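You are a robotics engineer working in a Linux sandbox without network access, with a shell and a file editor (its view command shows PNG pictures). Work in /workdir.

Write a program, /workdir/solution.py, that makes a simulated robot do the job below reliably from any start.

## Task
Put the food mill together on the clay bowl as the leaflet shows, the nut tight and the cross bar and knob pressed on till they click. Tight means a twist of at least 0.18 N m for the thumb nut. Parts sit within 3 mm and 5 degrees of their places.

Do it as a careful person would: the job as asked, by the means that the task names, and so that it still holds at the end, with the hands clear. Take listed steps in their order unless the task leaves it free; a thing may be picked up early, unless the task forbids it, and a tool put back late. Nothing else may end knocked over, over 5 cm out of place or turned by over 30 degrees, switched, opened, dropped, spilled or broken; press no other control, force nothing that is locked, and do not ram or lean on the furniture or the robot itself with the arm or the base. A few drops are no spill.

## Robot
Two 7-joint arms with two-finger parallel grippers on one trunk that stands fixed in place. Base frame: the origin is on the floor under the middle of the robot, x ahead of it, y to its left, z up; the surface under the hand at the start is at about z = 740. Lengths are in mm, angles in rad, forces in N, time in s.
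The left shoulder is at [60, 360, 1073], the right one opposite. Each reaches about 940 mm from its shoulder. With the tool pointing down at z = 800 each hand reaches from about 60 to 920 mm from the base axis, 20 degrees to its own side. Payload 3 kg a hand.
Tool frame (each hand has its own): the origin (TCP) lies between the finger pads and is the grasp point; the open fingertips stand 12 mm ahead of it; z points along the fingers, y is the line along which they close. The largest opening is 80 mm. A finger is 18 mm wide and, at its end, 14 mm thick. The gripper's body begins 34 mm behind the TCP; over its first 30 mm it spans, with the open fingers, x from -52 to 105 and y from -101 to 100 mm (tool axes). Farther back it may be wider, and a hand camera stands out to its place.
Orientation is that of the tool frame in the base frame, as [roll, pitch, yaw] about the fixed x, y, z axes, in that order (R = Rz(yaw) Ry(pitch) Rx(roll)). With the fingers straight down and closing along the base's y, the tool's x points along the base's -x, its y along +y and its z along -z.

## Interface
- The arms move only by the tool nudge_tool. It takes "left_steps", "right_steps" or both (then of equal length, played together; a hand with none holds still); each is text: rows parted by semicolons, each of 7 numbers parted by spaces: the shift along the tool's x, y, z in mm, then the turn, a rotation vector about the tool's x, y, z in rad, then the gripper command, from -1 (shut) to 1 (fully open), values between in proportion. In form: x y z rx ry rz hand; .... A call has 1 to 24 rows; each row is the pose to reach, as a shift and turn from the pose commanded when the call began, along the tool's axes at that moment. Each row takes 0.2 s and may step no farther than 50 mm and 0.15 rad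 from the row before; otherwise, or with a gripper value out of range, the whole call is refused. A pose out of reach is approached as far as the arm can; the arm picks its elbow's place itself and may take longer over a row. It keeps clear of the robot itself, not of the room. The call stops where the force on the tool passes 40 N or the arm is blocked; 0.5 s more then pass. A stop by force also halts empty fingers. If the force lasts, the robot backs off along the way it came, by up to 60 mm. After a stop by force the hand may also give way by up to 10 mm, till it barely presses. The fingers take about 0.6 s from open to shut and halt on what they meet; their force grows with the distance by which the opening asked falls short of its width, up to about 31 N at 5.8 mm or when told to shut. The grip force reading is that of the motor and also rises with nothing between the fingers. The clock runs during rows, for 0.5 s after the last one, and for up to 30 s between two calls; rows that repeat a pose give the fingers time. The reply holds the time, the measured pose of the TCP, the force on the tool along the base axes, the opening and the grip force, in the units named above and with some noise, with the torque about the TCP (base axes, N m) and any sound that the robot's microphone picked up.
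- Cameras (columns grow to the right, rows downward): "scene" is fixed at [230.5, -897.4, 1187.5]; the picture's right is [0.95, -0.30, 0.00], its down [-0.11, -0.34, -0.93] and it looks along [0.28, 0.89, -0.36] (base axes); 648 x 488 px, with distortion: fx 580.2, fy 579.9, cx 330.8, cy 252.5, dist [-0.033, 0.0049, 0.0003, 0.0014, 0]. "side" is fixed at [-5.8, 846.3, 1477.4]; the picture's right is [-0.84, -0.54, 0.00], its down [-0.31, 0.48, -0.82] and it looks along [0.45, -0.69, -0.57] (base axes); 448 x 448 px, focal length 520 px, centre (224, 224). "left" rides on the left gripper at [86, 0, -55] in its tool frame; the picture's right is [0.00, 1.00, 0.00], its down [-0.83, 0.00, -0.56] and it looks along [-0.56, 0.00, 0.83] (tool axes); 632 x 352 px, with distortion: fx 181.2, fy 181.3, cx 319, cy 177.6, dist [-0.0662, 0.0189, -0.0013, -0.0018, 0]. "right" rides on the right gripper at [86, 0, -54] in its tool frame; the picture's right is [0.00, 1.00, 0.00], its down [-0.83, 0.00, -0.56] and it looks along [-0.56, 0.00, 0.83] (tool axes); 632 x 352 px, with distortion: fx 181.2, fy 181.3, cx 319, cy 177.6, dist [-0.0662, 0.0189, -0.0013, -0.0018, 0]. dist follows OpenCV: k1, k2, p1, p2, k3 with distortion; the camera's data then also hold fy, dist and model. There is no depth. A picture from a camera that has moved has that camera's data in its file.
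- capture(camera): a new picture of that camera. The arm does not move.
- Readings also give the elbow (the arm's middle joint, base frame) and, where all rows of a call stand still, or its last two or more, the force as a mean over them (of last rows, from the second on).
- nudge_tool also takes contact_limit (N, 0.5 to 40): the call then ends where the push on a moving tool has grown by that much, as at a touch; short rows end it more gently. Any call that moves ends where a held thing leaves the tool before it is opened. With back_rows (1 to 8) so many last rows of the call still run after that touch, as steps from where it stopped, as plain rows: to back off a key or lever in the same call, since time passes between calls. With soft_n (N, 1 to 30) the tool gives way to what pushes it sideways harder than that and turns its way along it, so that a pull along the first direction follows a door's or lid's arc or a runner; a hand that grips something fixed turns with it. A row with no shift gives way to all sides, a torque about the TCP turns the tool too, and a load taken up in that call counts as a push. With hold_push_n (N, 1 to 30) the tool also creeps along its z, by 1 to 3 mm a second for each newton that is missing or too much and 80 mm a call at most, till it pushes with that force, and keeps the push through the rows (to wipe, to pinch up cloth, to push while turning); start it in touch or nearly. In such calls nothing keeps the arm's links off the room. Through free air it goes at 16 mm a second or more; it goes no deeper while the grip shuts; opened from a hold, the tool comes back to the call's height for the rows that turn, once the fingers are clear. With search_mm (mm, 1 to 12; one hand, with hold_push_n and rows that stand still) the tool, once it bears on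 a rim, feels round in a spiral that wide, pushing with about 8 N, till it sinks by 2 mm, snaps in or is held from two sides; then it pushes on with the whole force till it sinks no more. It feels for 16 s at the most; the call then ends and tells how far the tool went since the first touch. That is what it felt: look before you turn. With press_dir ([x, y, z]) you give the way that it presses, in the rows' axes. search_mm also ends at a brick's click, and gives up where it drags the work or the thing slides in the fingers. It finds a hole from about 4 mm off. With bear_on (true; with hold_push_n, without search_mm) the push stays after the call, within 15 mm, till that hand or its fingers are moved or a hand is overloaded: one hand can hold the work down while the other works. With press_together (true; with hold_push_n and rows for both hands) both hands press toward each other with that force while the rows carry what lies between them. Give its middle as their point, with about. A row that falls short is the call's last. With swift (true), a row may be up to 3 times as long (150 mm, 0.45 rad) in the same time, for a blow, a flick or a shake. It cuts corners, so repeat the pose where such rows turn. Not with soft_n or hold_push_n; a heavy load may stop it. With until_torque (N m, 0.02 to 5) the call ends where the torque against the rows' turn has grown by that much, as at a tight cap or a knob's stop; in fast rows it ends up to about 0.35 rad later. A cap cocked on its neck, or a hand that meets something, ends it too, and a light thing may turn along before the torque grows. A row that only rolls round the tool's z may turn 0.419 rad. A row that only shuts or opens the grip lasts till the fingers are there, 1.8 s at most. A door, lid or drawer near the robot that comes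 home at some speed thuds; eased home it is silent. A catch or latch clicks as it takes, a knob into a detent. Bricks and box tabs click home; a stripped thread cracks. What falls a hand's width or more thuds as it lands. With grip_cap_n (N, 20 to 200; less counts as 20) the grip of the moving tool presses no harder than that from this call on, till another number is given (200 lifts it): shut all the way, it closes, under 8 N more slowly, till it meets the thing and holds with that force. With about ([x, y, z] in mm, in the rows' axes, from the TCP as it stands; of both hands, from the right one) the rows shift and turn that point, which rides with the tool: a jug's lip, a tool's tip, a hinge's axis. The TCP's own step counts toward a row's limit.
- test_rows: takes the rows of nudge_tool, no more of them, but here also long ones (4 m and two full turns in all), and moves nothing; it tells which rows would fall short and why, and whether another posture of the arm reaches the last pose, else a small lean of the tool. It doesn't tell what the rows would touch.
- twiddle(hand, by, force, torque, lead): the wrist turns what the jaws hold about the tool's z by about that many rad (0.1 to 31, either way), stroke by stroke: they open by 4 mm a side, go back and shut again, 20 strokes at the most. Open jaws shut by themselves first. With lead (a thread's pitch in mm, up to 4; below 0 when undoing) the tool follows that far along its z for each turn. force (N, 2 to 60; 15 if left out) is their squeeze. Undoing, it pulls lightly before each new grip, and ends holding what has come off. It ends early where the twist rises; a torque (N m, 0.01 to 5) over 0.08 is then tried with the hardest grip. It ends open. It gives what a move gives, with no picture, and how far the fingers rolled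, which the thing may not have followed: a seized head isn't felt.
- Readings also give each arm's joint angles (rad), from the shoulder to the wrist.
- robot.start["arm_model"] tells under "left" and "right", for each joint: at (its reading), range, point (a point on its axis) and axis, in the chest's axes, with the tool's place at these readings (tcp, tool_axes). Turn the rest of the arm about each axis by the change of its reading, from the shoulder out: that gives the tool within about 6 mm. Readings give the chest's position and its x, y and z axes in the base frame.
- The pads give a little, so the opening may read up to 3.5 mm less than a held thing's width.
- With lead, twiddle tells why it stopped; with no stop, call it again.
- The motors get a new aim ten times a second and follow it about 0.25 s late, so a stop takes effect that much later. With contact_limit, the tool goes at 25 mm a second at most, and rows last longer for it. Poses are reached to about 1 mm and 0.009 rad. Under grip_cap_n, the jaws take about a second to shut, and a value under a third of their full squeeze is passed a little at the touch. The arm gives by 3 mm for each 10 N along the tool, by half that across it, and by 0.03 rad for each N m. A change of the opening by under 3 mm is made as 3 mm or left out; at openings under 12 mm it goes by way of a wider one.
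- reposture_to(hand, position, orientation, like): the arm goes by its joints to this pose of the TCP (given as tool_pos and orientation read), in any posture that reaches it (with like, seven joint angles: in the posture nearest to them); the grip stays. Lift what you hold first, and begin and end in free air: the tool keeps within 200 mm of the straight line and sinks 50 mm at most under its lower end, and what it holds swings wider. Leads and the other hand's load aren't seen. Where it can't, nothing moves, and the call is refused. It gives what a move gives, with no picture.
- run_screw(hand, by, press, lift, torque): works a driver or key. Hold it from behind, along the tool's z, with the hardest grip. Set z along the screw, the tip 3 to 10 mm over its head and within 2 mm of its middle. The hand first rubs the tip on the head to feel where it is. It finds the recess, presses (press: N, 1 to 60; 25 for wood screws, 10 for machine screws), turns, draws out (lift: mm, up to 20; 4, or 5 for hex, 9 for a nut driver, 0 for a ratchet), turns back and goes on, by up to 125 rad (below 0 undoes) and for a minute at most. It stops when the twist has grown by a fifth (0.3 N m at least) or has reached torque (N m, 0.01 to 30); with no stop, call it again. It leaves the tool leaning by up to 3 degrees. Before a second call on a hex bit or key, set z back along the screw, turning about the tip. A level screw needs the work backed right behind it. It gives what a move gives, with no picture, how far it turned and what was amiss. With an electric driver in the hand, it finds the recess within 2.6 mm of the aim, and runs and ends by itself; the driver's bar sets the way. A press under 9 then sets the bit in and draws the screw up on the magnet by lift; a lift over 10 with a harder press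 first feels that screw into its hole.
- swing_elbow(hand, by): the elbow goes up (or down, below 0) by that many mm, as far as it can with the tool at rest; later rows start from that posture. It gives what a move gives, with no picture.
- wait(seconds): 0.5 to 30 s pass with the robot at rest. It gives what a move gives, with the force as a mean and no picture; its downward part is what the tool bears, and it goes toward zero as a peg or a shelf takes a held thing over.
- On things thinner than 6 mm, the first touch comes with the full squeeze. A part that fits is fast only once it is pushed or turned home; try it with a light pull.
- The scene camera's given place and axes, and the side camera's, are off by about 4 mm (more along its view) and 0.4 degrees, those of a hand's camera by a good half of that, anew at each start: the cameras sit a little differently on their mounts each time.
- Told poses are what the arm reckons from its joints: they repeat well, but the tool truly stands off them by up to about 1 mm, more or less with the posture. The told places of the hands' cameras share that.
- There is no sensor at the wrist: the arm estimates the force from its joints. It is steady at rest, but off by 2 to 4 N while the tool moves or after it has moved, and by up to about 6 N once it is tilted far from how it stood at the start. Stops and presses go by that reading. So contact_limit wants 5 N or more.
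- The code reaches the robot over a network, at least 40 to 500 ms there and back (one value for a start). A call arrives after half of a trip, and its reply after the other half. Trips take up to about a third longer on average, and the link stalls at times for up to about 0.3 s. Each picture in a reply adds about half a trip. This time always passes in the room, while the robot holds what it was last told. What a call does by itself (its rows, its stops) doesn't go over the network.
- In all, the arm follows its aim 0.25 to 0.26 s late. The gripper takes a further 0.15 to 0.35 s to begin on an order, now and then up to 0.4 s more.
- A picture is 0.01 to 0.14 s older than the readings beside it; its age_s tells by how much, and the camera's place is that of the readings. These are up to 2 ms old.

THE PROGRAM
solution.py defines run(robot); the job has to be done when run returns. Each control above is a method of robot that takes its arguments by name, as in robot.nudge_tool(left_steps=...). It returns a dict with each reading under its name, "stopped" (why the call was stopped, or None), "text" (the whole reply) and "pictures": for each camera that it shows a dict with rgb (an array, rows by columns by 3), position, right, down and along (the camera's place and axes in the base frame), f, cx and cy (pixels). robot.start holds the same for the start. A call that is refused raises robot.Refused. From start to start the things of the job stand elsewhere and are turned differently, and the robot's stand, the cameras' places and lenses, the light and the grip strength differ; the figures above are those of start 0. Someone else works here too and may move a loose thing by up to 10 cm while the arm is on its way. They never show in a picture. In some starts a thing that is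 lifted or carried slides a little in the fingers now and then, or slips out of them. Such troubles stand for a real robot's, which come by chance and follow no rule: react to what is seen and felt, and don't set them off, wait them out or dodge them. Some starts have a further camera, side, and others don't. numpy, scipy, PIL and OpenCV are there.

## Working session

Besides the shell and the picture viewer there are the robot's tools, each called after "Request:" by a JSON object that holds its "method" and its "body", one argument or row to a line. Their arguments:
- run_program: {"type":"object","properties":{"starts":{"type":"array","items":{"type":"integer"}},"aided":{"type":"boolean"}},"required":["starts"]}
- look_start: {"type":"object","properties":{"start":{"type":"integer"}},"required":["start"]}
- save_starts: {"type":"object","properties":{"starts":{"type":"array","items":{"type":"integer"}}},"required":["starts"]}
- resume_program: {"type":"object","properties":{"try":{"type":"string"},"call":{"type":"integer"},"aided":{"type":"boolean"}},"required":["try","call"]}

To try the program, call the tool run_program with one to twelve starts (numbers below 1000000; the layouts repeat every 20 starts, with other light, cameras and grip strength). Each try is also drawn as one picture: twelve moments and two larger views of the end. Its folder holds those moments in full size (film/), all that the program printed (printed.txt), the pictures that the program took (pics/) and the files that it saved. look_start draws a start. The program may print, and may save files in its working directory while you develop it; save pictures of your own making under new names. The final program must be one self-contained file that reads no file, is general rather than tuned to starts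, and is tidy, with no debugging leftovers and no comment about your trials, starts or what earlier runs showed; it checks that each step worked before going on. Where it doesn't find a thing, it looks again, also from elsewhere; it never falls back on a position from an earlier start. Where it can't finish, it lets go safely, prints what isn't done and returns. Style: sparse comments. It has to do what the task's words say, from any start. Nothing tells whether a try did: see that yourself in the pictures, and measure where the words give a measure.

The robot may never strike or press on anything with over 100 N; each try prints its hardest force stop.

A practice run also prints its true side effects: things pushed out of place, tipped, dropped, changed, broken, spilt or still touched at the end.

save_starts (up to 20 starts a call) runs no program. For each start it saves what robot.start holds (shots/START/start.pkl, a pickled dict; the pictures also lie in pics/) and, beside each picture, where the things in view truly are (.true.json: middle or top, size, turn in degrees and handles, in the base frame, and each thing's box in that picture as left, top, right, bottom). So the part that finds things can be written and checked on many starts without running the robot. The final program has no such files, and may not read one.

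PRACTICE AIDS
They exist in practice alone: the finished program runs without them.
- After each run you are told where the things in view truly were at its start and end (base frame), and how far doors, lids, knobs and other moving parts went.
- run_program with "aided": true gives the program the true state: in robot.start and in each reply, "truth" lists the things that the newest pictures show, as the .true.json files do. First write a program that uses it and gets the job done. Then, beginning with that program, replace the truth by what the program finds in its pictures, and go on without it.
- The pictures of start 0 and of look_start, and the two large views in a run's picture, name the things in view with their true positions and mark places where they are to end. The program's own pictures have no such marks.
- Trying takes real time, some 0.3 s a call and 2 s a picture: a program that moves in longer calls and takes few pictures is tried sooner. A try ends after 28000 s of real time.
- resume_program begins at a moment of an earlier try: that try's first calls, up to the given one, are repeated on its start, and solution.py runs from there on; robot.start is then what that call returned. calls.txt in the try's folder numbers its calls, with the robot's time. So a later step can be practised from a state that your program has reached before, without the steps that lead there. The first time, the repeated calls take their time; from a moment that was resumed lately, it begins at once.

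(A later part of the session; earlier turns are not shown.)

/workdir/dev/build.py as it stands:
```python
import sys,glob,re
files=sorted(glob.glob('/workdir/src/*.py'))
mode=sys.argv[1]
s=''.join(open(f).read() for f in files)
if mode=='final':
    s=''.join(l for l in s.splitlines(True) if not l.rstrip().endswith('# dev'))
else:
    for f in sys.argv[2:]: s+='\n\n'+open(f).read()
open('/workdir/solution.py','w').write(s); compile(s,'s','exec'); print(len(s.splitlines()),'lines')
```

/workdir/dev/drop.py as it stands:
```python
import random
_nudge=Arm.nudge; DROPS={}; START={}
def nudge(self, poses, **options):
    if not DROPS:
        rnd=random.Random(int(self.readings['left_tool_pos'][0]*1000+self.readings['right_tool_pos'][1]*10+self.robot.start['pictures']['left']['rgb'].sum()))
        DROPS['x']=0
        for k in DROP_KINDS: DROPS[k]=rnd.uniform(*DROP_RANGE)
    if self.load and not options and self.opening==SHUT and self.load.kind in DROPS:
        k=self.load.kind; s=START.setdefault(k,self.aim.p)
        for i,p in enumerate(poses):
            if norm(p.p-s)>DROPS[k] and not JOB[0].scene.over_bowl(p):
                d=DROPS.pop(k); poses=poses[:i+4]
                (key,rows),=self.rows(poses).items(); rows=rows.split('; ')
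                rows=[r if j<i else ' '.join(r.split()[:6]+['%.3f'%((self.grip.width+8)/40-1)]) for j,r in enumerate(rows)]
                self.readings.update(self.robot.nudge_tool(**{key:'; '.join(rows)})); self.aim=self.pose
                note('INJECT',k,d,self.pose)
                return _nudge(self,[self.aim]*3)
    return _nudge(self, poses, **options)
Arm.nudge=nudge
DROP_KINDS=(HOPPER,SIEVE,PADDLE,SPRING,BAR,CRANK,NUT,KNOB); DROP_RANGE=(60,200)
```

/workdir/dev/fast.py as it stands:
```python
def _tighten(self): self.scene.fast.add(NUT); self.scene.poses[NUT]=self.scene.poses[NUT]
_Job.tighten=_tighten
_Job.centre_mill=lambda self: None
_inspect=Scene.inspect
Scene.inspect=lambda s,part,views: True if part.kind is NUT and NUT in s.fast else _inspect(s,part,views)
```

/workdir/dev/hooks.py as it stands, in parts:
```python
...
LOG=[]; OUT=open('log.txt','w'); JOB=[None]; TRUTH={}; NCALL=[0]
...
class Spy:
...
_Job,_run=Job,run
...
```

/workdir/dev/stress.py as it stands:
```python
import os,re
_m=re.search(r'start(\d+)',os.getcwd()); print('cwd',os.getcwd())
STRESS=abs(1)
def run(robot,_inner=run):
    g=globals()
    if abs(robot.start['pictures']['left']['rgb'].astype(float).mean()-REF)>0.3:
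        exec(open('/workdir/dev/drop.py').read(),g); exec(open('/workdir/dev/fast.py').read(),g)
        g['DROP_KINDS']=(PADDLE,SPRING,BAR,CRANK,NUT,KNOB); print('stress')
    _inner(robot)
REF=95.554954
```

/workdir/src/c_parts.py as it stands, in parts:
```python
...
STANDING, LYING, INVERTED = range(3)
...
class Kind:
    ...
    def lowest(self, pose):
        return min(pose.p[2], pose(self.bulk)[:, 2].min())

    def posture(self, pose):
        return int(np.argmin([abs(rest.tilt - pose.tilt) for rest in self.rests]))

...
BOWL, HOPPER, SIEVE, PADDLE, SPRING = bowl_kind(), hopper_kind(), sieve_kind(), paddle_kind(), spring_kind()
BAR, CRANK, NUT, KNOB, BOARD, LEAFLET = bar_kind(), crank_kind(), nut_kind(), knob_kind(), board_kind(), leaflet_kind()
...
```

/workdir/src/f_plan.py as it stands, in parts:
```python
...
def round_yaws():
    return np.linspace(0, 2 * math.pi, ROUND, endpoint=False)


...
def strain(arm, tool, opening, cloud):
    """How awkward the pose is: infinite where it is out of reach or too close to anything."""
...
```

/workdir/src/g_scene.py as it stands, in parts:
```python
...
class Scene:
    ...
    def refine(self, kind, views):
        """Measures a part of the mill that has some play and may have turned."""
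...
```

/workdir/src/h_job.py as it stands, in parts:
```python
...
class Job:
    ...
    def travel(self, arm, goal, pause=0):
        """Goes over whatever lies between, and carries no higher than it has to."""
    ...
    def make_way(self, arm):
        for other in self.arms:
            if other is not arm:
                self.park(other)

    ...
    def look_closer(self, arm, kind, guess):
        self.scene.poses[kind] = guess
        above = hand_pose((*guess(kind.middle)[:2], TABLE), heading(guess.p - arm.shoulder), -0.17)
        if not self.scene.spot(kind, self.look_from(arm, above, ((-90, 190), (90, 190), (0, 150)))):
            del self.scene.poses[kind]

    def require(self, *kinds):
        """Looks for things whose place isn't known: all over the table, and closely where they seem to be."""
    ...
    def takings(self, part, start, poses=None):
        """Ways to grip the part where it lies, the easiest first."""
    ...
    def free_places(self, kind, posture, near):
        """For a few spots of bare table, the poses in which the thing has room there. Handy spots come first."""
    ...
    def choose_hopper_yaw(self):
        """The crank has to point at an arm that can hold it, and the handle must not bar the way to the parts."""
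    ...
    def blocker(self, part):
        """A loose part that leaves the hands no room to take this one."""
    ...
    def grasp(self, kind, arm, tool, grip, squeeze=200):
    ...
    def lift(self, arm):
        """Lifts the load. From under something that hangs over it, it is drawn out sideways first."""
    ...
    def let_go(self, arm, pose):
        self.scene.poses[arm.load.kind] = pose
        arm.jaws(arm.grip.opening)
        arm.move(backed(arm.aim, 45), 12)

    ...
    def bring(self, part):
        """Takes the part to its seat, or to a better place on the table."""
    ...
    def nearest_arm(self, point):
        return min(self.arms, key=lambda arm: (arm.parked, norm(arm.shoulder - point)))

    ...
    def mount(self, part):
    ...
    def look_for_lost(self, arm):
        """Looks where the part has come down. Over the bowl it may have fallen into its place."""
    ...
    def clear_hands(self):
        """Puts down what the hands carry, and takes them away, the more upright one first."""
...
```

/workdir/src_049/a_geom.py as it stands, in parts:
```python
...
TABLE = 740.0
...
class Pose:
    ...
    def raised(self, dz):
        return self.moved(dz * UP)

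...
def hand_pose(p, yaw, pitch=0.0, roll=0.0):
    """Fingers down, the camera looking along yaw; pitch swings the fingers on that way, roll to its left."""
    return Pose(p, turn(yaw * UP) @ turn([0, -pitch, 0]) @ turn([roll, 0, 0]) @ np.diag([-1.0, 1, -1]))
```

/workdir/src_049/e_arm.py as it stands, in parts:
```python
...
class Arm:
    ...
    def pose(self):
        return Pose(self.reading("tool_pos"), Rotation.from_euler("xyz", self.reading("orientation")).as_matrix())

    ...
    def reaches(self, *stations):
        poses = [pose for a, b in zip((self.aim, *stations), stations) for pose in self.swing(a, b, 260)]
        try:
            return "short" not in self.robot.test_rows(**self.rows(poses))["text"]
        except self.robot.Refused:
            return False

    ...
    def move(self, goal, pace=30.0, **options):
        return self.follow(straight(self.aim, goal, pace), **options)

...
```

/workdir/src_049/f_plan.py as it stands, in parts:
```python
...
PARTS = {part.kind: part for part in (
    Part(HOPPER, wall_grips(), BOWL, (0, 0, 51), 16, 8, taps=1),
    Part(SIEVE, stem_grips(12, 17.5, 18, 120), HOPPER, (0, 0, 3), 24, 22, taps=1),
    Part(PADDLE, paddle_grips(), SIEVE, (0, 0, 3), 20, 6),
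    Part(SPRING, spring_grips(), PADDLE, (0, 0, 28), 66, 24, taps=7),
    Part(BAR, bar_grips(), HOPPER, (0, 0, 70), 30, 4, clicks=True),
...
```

```bash
cd /workdir
cat > dev/topple.py <<'EOF'
def lay(job,kind,tilt):
    part,sc=PARTS[kind],job.scene
    job.look_closer(job.nearest_arm(sc.poses[kind].p),kind,sc.poses[kind])
    opts=[o for o in job.takings(part,sc.poses[kind]) if o.tool.R[2,0]<-0.4 and not o.grip.aslant]
    spots=[pl[0](kind.middle) for pl in itertools.islice(job.free_places(kind,LYING,sc.poses[kind].p),3)]
    cloud=sc.cloud(without=[kind])
    for o in opts[:60]:
        for spot in spots:
            for yaw in round_yaws()[::2]:
                t2=hand_pose((*spot[:2],TABLE+36),yaw,-1.1); p2=t2@o.grip.pose.inv
                if abs(p2.tilt-tilt)>0.25 or (kind is CRANK and abs(p2.R[2,0])>.1): break
                t2=t2.raised(max(0,TABLE+3-kind.lowest(p2))); p2=t2@o.grip.pose.inv
                if strain(o.arm,t2,o.grip.opening,cloud)<4:
                    arm=o.arm; job.make_way(arm)
                    if not arm.reaches(o.tool.raised(80),o.tool,o.tool.raised(80),t2.raised(50),t2): continue
                    arm.opening=o.grip.opening; job.grasp(kind,arm,o.tool,o.grip); arm.load=part; job.lift(arm)
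                    job.travel(arm,t2.raised(25)); arm.move(t2,6); job.let_go(arm,p2); return True
def run(robot):
    job=JOB[0]=_Job(Spy(robot)); sc=job.scene; S=int(os.getcwd().split('start')[1])
    def state(kind,tag):
        if kind in sc.poses: job.look_closer(job.nearest_arm(sc.poses[kind].p),kind,sc.poses[kind])
        job.require(kind); t=TRUTH[kind.name]
        print(kind.name,tag,'true',t['tilt'],'seen %.0f'%math.degrees(sc.poses[kind].tilt),end=' | ',flush=True); return kind.posture(sc.poses[kind])
    try:
        job.require(BOWL,HOPPER); sc.hopper_yaw=job.choose_hopper_yaw()
        for kind,n in [(KNOB,1+S%2),(NUT,2-S%2),(PADDLE,1),(CRANK,1)]:
            try:
                job.require(kind); at=0
                for k in range(n):
                    if at==k:
                        if not lay(job,kind,(k+1)*math.pi/2): print('no lay',end=' '); break
                        at=state(kind,'laid')
                for _ in range(5):
                    if at==STANDING: break
                    job.bring(PARTS[kind]); at=state(kind,'brought')
                print()
            except Trouble as e:
                print(kind.name,'TROUBLE',e)
                for a in job.arms:
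                    if a.lost: job.look_for_lost(a)
                job.clear_hands()
        job.clear_hands()
    finally:
        pickle.dump(LOG+[dict(tag='cal',arms={a.name:(a.mount.p,a.bias,a.tint) for a in job.arms})],open('log.pkl','wb'))
import os
EOF
python3 dev/build.py dev dev/hooks.py dev/topple.py
```

```text
2125 lines
```

Request:
{"method": "run_program", "body": {
  "starts": [56,63,69,90,91],
  "aided": true
}}

```text
start 56: the program ran to its end; ended at 746 s after 319 calls; force stops 0; side effects: none; picture: runs/051_start56/film.png
truly, at the start (base frame, mm): clay bowl middle [551.0, 23.0, 781.0], turned -175.0 degrees; mill hopper middle [458.0, 345.0, 780.0], turned 8.0 degrees; sieve disc middle [352.0, 22.0, 750.0], turned 115.0 degrees; mill paddle middle [564.0, -209.0, 786.0], turned 163.0 degrees; mill spring middle [285.0, -235.0, 757.0], turned 119.0 degrees; crank arm middle [487.0, -447.0, 753.0], turned -9.0 degrees; cross bar middle [440.0, -215.0, 759.0], turned -90.0 degrees; thumb nut middle [662.0, -327.0, 747.0], turned -139.0 degrees; crank knob middle [579.0, -378.0, 759.0], turned -38.0 degrees; wide drying board middle [400.0, -235.0, 748.0], turned -90.0 degrees; instruction leaflet middle [809.0, -276.0, 873.0], turned -87.0 degrees
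truly, at the end (base frame, mm): clay bowl middle [551.0, 23.0, 781.0], turned -175.0 degrees; mill hopper middle [458.0, 345.0, 780.0], turned 8.0 degrees; sieve disc middle [352.0, 22.0, 750.0], turned 115.0 degrees; mill paddle middle [331.0, 179.0, 786.0], turned 2.0 degrees; mill spring middle [285.0, -235.0, 757.0], turned 119.0 degrees; crank arm middle [547.0, -160.0, 750.0], turned -177.0 degrees; cross bar middle [440.0, -215.0, 759.0], turned -90.0 degrees; thumb nut middle [397.0, -83.0, 747.0], turned 43.0 degrees; crank knob middle [562.0, -265.0, 755.0], turned 140.0 degrees
knob laid true 31 seen 29 | 
nut laid true 0 seen 0 | 
paddle laid true 116 seen 115 | paddle brought true 116 seen 115 | paddle brought true 116 seen 115 | paddle brought true 0 seen 0 | 
crank laid true 90 seen 99 | crank TROUBLE there is no way to take the crank

start 63: the program ran to its end; ended at 811 s after 376 calls; force stops 0; side effects: none; picture: runs/051_start63/film.png
truly, at the start (base frame, mm): clay bowl middle [700.0, 130.0, 781.0], turned -90.0 degrees; mill hopper middle [940.0, 394.0, 780.0], turned -7.0 degrees; sieve disc middle [655.0, 341.0, 750.0], turned -85.0 degrees; mill paddle middle [752.0, -49.0, 786.0], turned -170.0 degrees; mill spring middle [462.0, -268.0, 757.0], turned 15.0 degrees; crank arm middle [526.0, 209.0, 753.0], turned 11.0 degrees; cross bar middle [615.0, -158.0, 759.0], turned -89.0 degrees; thumb nut middle [850.0, -220.0, 747.0], turned 159.0 degrees; crank knob middle [695.0, -212.0, 759.0], turned 27.0 degrees; wide drying board middle [576.0, -179.0, 748.0], turned -89.0 degrees
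truly, at the end (base frame, mm): clay bowl middle [700.0, 130.0, 781.0], turned -90.0 degrees; mill hopper middle [940.0, 394.0, 780.0], turned -7.0 degrees; sieve disc middle [655.0, 341.0, 750.0], turned -85.0 degrees; mill paddle middle [545.0, 494.0, 786.0], turned 121.0 degrees; mill spring middle [462.0, -268.0, 757.0], turned 15.0 degrees; crank arm middle [557.0, 275.0, 745.0], turned 145.0 degrees; cross bar middle [615.0, -158.0, 759.0], turned -89.0 degrees; thumb nut middle [783.0, -268.0, 747.0], turned 151.0 degrees; crank knob middle [544.0, -419.0, 759.0], turned -132.0 degrees
knob laid true 81 seen 81 | no lay knob brought true 0 seen 0 | 
nut TROUBLE the fingers missed the nut
paddle laid true 116 seen 115 | paddle brought true 116 seen 115 | paddle brought true 116 seen 116 | paddle brought true 0 seen 0 | 
crank laid true 90 seen 91 | crank brought true 90 seen 90 | crank brought true 90 seen 90 | crank brought true 167 seen 0 |

start 69: the program crashed; ended at 780 s after 293 calls; force stops 0; side effects: fm crank is still touched; picture: runs/051_start69/film.png
truly, at the start (base frame, mm): clay bowl middle [532.0, 156.0, 781.0], turned -175.0 degrees; mill hopper middle [633.0, 432.0, 780.0], turned -175.0 degrees; sieve disc middle [409.0, 408.0, 750.0], turned -172.0 degrees; mill paddle middle [615.0, -111.0, 786.0], turned -21.0 degrees; mill spring middle [316.0, -89.0, 757.0], turned 19.0 degrees; crank arm middle [413.0, -145.0, 764.0], turned 27.0 degrees; cross bar middle [484.0, -131.0, 759.0], turned -91.0 degrees; thumb nut middle [621.0, -250.0, 747.0], turned 135.0 degrees; crank knob middle [518.0, -330.0, 759.0], turned -56.0 degrees; wide drying board middle [443.0, -150.0, 748.0], turned -91.0 degrees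; instruction leaflet middle [852.0, -241.0, 873.0], turned -89.0 degrees
truly, at the end (base frame, mm): clay bowl middle [532.0, 156.0, 781.0], turned -175.0 degrees; mill hopper middle [633.0, 432.0, 780.0], turned -175.0 degrees; sieve disc middle [409.0, 408.0, 750.0], turned -172.0 degrees; mill paddle middle [613.0, -61.0, 762.0], turned 172.0 degrees; mill spring middle [316.0, -89.0, 757.0], turned 19.0 degrees; crank arm middle [601.0, -45.0, 838.0], turned -40.0 degrees; cross bar middle [483.0, -131.0, 759.0], turned -91.0 degrees; thumb nut middle [581.0, -167.0, 752.0], turned -9.0 degrees; crank knob middle [510.0, -385.0, 759.0], turned 84.0 degrees; wide drying board middle [443.0, -150.0, 748.0], turned -91.0 degrees; instruction leaflet middle [852.0, -241.0, 873.0], turned -89.0 degrees
knob laid true 81 seen 81 | no lay knob brought true 0 seen 0 | 
nut laid true 90 seen 90 | nut TROUBLE there is no way to take the nut
paddle laid true 116 seen 116 | paddle brought true 116 seen 116 | paddle TROUBLE the paddle was not found
crank TROUBLE the left arm did not reach its aim
Traceback (most recent call last):
  File "solution.py", line 2111, in run
    if not lay(job,kind,(k+1)*math.pi/2): print('no lay',end=' '); break
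           ~~~^^^^^^^^^^^^^^^^^^^^^^^^^^
  File "solution.py", line 2097, in lay
    job.travel(arm,t2.raised(25)); arm.move(t2,6); job.let_go(arm,p2); return True
                                   ~~~~~~~~^^^^^^
  File "solution.py", line 874, in move
    return self.follow(straight(self.aim, goal, pace), **options)
           ~~~~~~~~~~~^^^^^^^^^^^^^^^^^^^^^^^^^^^^^^^^^^^^^^^^^^^
  File "solution.py", line 852, in follow
    raise OutOfReach(f"the {self.name} arm did not reach its aim")
<run_path>.OutOfReach: the left arm did not reach its aim

During handling of the above exception, another exception occurred:

Traceback (most recent call last):
  File "solution.py", line 2121, in run
    job.clear_hands()
    ~~~~~~~~~~~~~~~^^
  File "solution.py", line 1961, in clear_hands
    self.put_aside(arm)
    ~~~~~~~~~~~~~~^^^^^
  File "solution.py", line 1947, in put_aside
    arm.move(arm.aim.raised(part.lead + 20), 8)
    ~~~~~~~~^^^^^^^^^^^^^^^^^^^^^^^^^^^^^^^^^^^
  File "solution.py", line 874, in move
    return self.follow(straight(self.aim, goal, pace), **options)
           ~~~~~~~~~~~^^^^^^^^^^^^^^^^^^^^^^^^^^^^^^^^^^^^^^^^^^^
  File "solution.py", line 852, in follow
    raise OutOfReach(f"the {self.name} arm did not reach its aim")
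<run_path>.OutOfReach: the left arm did not reach its aim

start 90: the program ran to its end; ended at 389 s after 153 calls; force stops 1, the hardest at 40 N; side effects: none; picture: runs/051_start90/film.png
truly, at the start (base frame, mm): clay bowl middle [609.0, 219.0, 781.0], turned 160.0 degrees; mill hopper middle [661.0, 596.0, 780.0], turned -129.0 degrees; sieve disc middle [372.0, 322.0, 750.0], turned 18.0 degrees; mill paddle middle [642.0, -134.0, 786.0], turned 9.0 degrees; mill spring middle [648.0, 25.0, 757.0], turned 26.0 degrees; crank arm middle [399.0, 131.0, 753.0], turned 48.0 degrees; cross bar middle [409.0, -41.0, 759.0], turned -88.0 degrees; thumb nut middle [412.0, -261.0, 747.0], turned 59.0 degrees; crank knob middle [533.0, -77.0, 759.0], turned 14.0 degrees; instruction leaflet middle [820.0, -130.0, 873.0], turned -90.0 degrees; wide drying board middle [370.0, -62.0, 748.0], turned -88.0 degrees
truly, at the end (base frame, mm): clay bowl middle [584.0, 125.0, 781.0], turned 158.0 degrees; mill hopper middle [661.0, 596.0, 780.0], turned -129.0 degrees; sieve disc middle [372.0, 322.0, 750.0], turned 18.0 degrees; mill paddle middle [528.0, -171.0, 786.0], turned -145.0 degrees; mill spring middle [648.0, 25.0, 757.0], turned 26.0 degrees; crank arm middle [363.0, 179.0, 753.0], turned -95.0 degrees; cross bar middle [409.0, -41.0, 759.0], turned -88.0 degrees; thumb nut middle [312.0, -314.0, 747.0], turned -115.0 degrees; crank knob middle [533.0, -77.0, 759.0], turned 14.0 degrees
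knob TROUBLE the left arm was stopped on its way
nut laid true 0 seen 0 | 
paddle laid true 116 seen 115 | paddle brought true 0 seen 0 | 
crank TROUBLE the crank slipped out of the fingers

start 91: the program ran to its end; ended at 803 s after 310 calls; force stops 0; side effects: fm nut on the floor; picture: runs/051_start91/film.png
truly, at the start (base frame, mm): clay bowl middle [509.0, 87.0, 781.0], turned -96.0 degrees; mill hopper middle [672.0, 412.0, 780.0], turned 144.0 degrees; sieve disc middle [402.0, 306.0, 750.0], turned 14.0 degrees; mill paddle middle [578.0, -96.0, 786.0], turned -96.0 degrees; mill spring middle [456.0, -378.0, 757.0], turned 62.0 degrees; crank arm middle [272.0, -86.0, 753.0], turned -87.0 degrees; cross bar middle [437.0, -152.0, 759.0], turned -87.0 degrees; thumb nut middle [363.0, -416.0, 747.0], turned -45.0 degrees; crank knob middle [573.0, -192.0, 759.0], turned -104.0 degrees; instruction leaflet middle [806.0, -145.0, 873.0], turned -83.0 degrees; wide drying board middle [398.0, -174.0, 748.0], turned -87.0 degrees
truly, at the end (base frame, mm): clay bowl middle [509.0, 87.0, 781.0], turned -96.0 degrees; mill hopper middle [672.0, 412.0, 780.0], turned 144.0 degrees; sieve disc middle [402.0, 306.0, 750.0], turned 14.0 degrees; mill paddle middle [524.0, -117.0, 786.0], turned -24.0 degrees; mill spring middle [456.0, -378.0, 757.0], turned 62.0 degrees; crank arm middle [351.0, 166.0, 753.0], turned 141.0 degrees; cross bar middle [437.0, -152.0, 759.0], turned -87.0 degrees; thumb nut middle [371.0, -221.0, 7.0], turned -19.0 degrees; crank knob middle [580.0, -280.0, 759.0], turned -156.0 degrees
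knob laid true 81 seen 81 | no lay knob brought true 0 seen 0 | 
nut TROUBLE the nut was not found
paddle laid true 117 seen 119 | paddle brought true 116 seen 116 | paddle brought true 116 seen 115 | paddle brought true 0 seen 0 | 
crank laid true 0 seen 0 |
```

```bash
cd /workdir && grep -n "" runs/051_start90/log.txt | sed -n 20,50p | cut -c1-330
```

```text
20:  47.7 #21 search nut 0.91 (412.3 -260.6 739.4 y0.0 t-0.0,-0.0)  TRUE(412.0 -261.0 740 y59 t0)
21:  47.7 #21 search crank 0.86 (375.3 107.0 741.9 y48.4 t-4.2,2.4)  TRUE(376.5 106.0 740 y48 t0)
22:  47.7 #21 search spring 0.77 (648.1 26.1 740.0 y0.0 t0.0,0.0)  TRUE(648.0 25.0 740 y26 t0)
23:  47.7 #21 yaws [[7.90 270] [8.70 255] [11.00 240] [11.90 195]] 
24:      .   83.3 #23 r n20 (579.4 -154.1 929.9 y31.0 t8.5,5.0) err 0.1 0.004 gap 80.0 F[1.3, 0.2, -0.2] E1349/-2  
25:      .   86.0 #25 r n7 (486.5 0.3 929.7 y31.0 t8.5,5.0) err 0.6 0.004 gap 80.0 F[1.7, 1.3, -0.8] E1348/-4  
26:      .   88.6 #27 r n6 (533.0 -76.9 890.0 y31.0 t8.6,4.9) err 0.2 0.005 gap 80.0 F[1.6, 1.6, 0.8] E1339/-4  
27:  88.6 #28 search knob 1.21 (533.2 -77.5 741.1 y-0.0 t-0.0,0.0)  TRUE(533.0 -77.0 740 y14 t0)
28:      .   97.0 #29 r n20 (359.7 -540.2 1075.2 y-0.1 t9.7,-0.2) err 0.4 0.004 gap 80.0 F[2.1, 2.1, 1.8] E1388/0  
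29:      .  101.0 #31 l n14 (516.3 387.6 864.6 y-34.4 t-3.1,1.9) err 0.8 0.005 gap 44.1 F[0.5, -0.1, 0.5] E1377/-1  
30:      .  105.0 #32 l n15 (532.4 -58.3 817.0 y-89.8 t0.0,24.2) err 6.4 0.015 gap 44.1 F[0.1, 0.1, 2.9] E1264/-24  ['stops so far: 1, the hardest at 40 N', 'stopped in row 15 (left hand): the force on the tool passed its limit at 40 N (the readings are from after the stop); the commanded pose is now the measured one']
31:      .  106.5 #33 l n2 (532.3 -58.7 817.2 y-89.9 t0.1,24.4) err 0.5 0.004 gap 58.0 F[0.9, -0.3, 3.7] E1263/-25  ['stops so far: 1, the hardest at 40 N']
32:      .  108.3 #34 l n5 (532.5 -37.0 861.5 y-89.8 t0.2,24.8) err 0.8 0.012 gap 58.0 F[-0.3, -0.5, 0.6] E1292/-26  ['stops so far: 1, the hardest at 40 N']
33:      .  112.0 #35 l n13 (525.8 364.8 861.3 y-38.8 t-4.0,3.7) err 4.0 0.010 gap 58.0 F[-0.7, -0.5, 1.2] E1373/-1  ['stops so far: 1, the hardest at 40 N']
34:      .  115.5 #36 l n14 (362.2 542.4 1070.2 y-0.3 t9.7,0.6) err 5.8 0.012 gap 58.0 F[-0.6, -0.8, 1.2] E1388/-1  ['stops so far: 1, the hardest at 40 N']
35:      .  118.7 #37 r n12 (436.4 -347.2 930.4 y15.7 t9.5,2.8) err 0.5 0.004 gap 80.0 F[-0.1, 1.8, 1.1] E1399/0  ['stops so far: 1, the hardest at 40 N']
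36:      .  121.5 #39 r n7 (387.0 -173.4 931.1 y15.8 t9.5,2.5) err 1.5 0.005 gap 80.0 F[1.3, 1.3, 0.1] E1397/-2  ['stops so far: 1, the hardest at 40 N']
37:      .  124.0 #41 r n6 (411.8 -260.5 890.5 y15.8 t9.5,2.5) err 0.7 0.005 gap 80.0 F[1.3, 1.7, 0.3] E1396/-0  ['stops so far: 1, the hardest at 40 N']
38: 124.0 #42 search nut 1.09 (412.4 -260.9 739.5 y0.0 t-0.1,-0.0)  TRUE(412.0 -261.0 740 y59 t0)
39:      .  130.7 #44 r n16 (417.8 -262.3 865.3 y64.6 t-0.5,-2.0) err 0.8 0.008 gap 38.8 F[1.2, 0.9, 0.1] E1394/-1  ['stops so far: 1, the hardest at 40 N']
40:      .  134.7 #45 r n16 (425.1 -264.5 865.2 y116.1 t6.2,-12.5) err 0.4 0.004 gap 38.8 F[1.5, 1.3, 0.0] E1392/1  ['stops so far: 1, the hardest at 40 N']
41:      .  138.8 #46 r n17 (430.8 -265.7 795.8 y164.8 t24.1,-6.6) err 0.9 0.005 gap 38.8 F[2.6, 2.1, 1.8] E1349/-1  ['stops so far: 1, the hardest at 40 N']
42:      .  140.0 #47 r n2 (423.6 -264.4 782.2 y164.8 t24.2,-6.5) err 1.5 0.004 gap 38.8 F[2.1, 1.3, 2.3] E1345/-0  ['stops so far: 1, the hardest at 40 N']
43:      .  141.2 #48 r n2 (425.0 -264.5 781.4 y165.0 t24.2,-6.5) err 0.3 0.003 gap 38.8 F[0.8, 1.4, 2.9] E1344/-0  ['stops so far: 1, the hardest at 40 N']
44: 141.2 #48 grasp nut (412.3 -260.9 754.5 y165.0 t24.0,-6.5)  TRUE(412.0 -261.0 740 y59 t0)
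45:      .  143.8 #49 r n9 (412.7 -260.1 755.2 y165.1 t24.1,-6.4) err 1.1 0.002 gap 38.8 F[2.7, 2.4, 2.2] E1332/-0 {'contact_limit': 7} ['stops so far: 1, the hardest at 40 N']
46:      .  145.4 #50 r n2 (412.6 -260.2 755.0 y165.0 t24.1,-6.5) err 0.9 0.001 gap 23.6 F[2.7, 2.4, 2.2] E1332/-0 {'grip_cap_n': 200} ['stops so far: 1, the hardest at 40 N']
47:      .  147.2 #51 r n5 (412.1 -260.7 779.9 y165.1 t24.1,-6.4) err 0.5 0.002 gap 23.6 F[0.3, 2.6, -0.5] E1347/-0  ['stops so far: 1, the hardest at 40 N']
48:      .  151.7 #52 r n17 (390.3 -278.5 859.3 y117.6 t-0.3,-0.3) err 0.6 0.008 gap 23.6 F[4.0, 3.4, -1.0] E1397/-0  ['stops so far: 1, the hardest at 40 N']
49:      .  155.8 #53 r n17 (361.4 -299.0 859.3 y55.4 t17.9,26.0) err 0.3 0.007 gap 23.6 F[2.0, 3.5, -2.5] E1389/0  ['stops so far: 1, the hardest at 40 N']
50:      .  160.2 #54 r n18 (335.2 -314.9 801.1 y0.3 t51.0,0.2) err 0.2 0.006 gap 23.6 F[1.2, 4.3, 1.1] E1303/-9  ['stops so far: 1, the hardest at 40 N']
```

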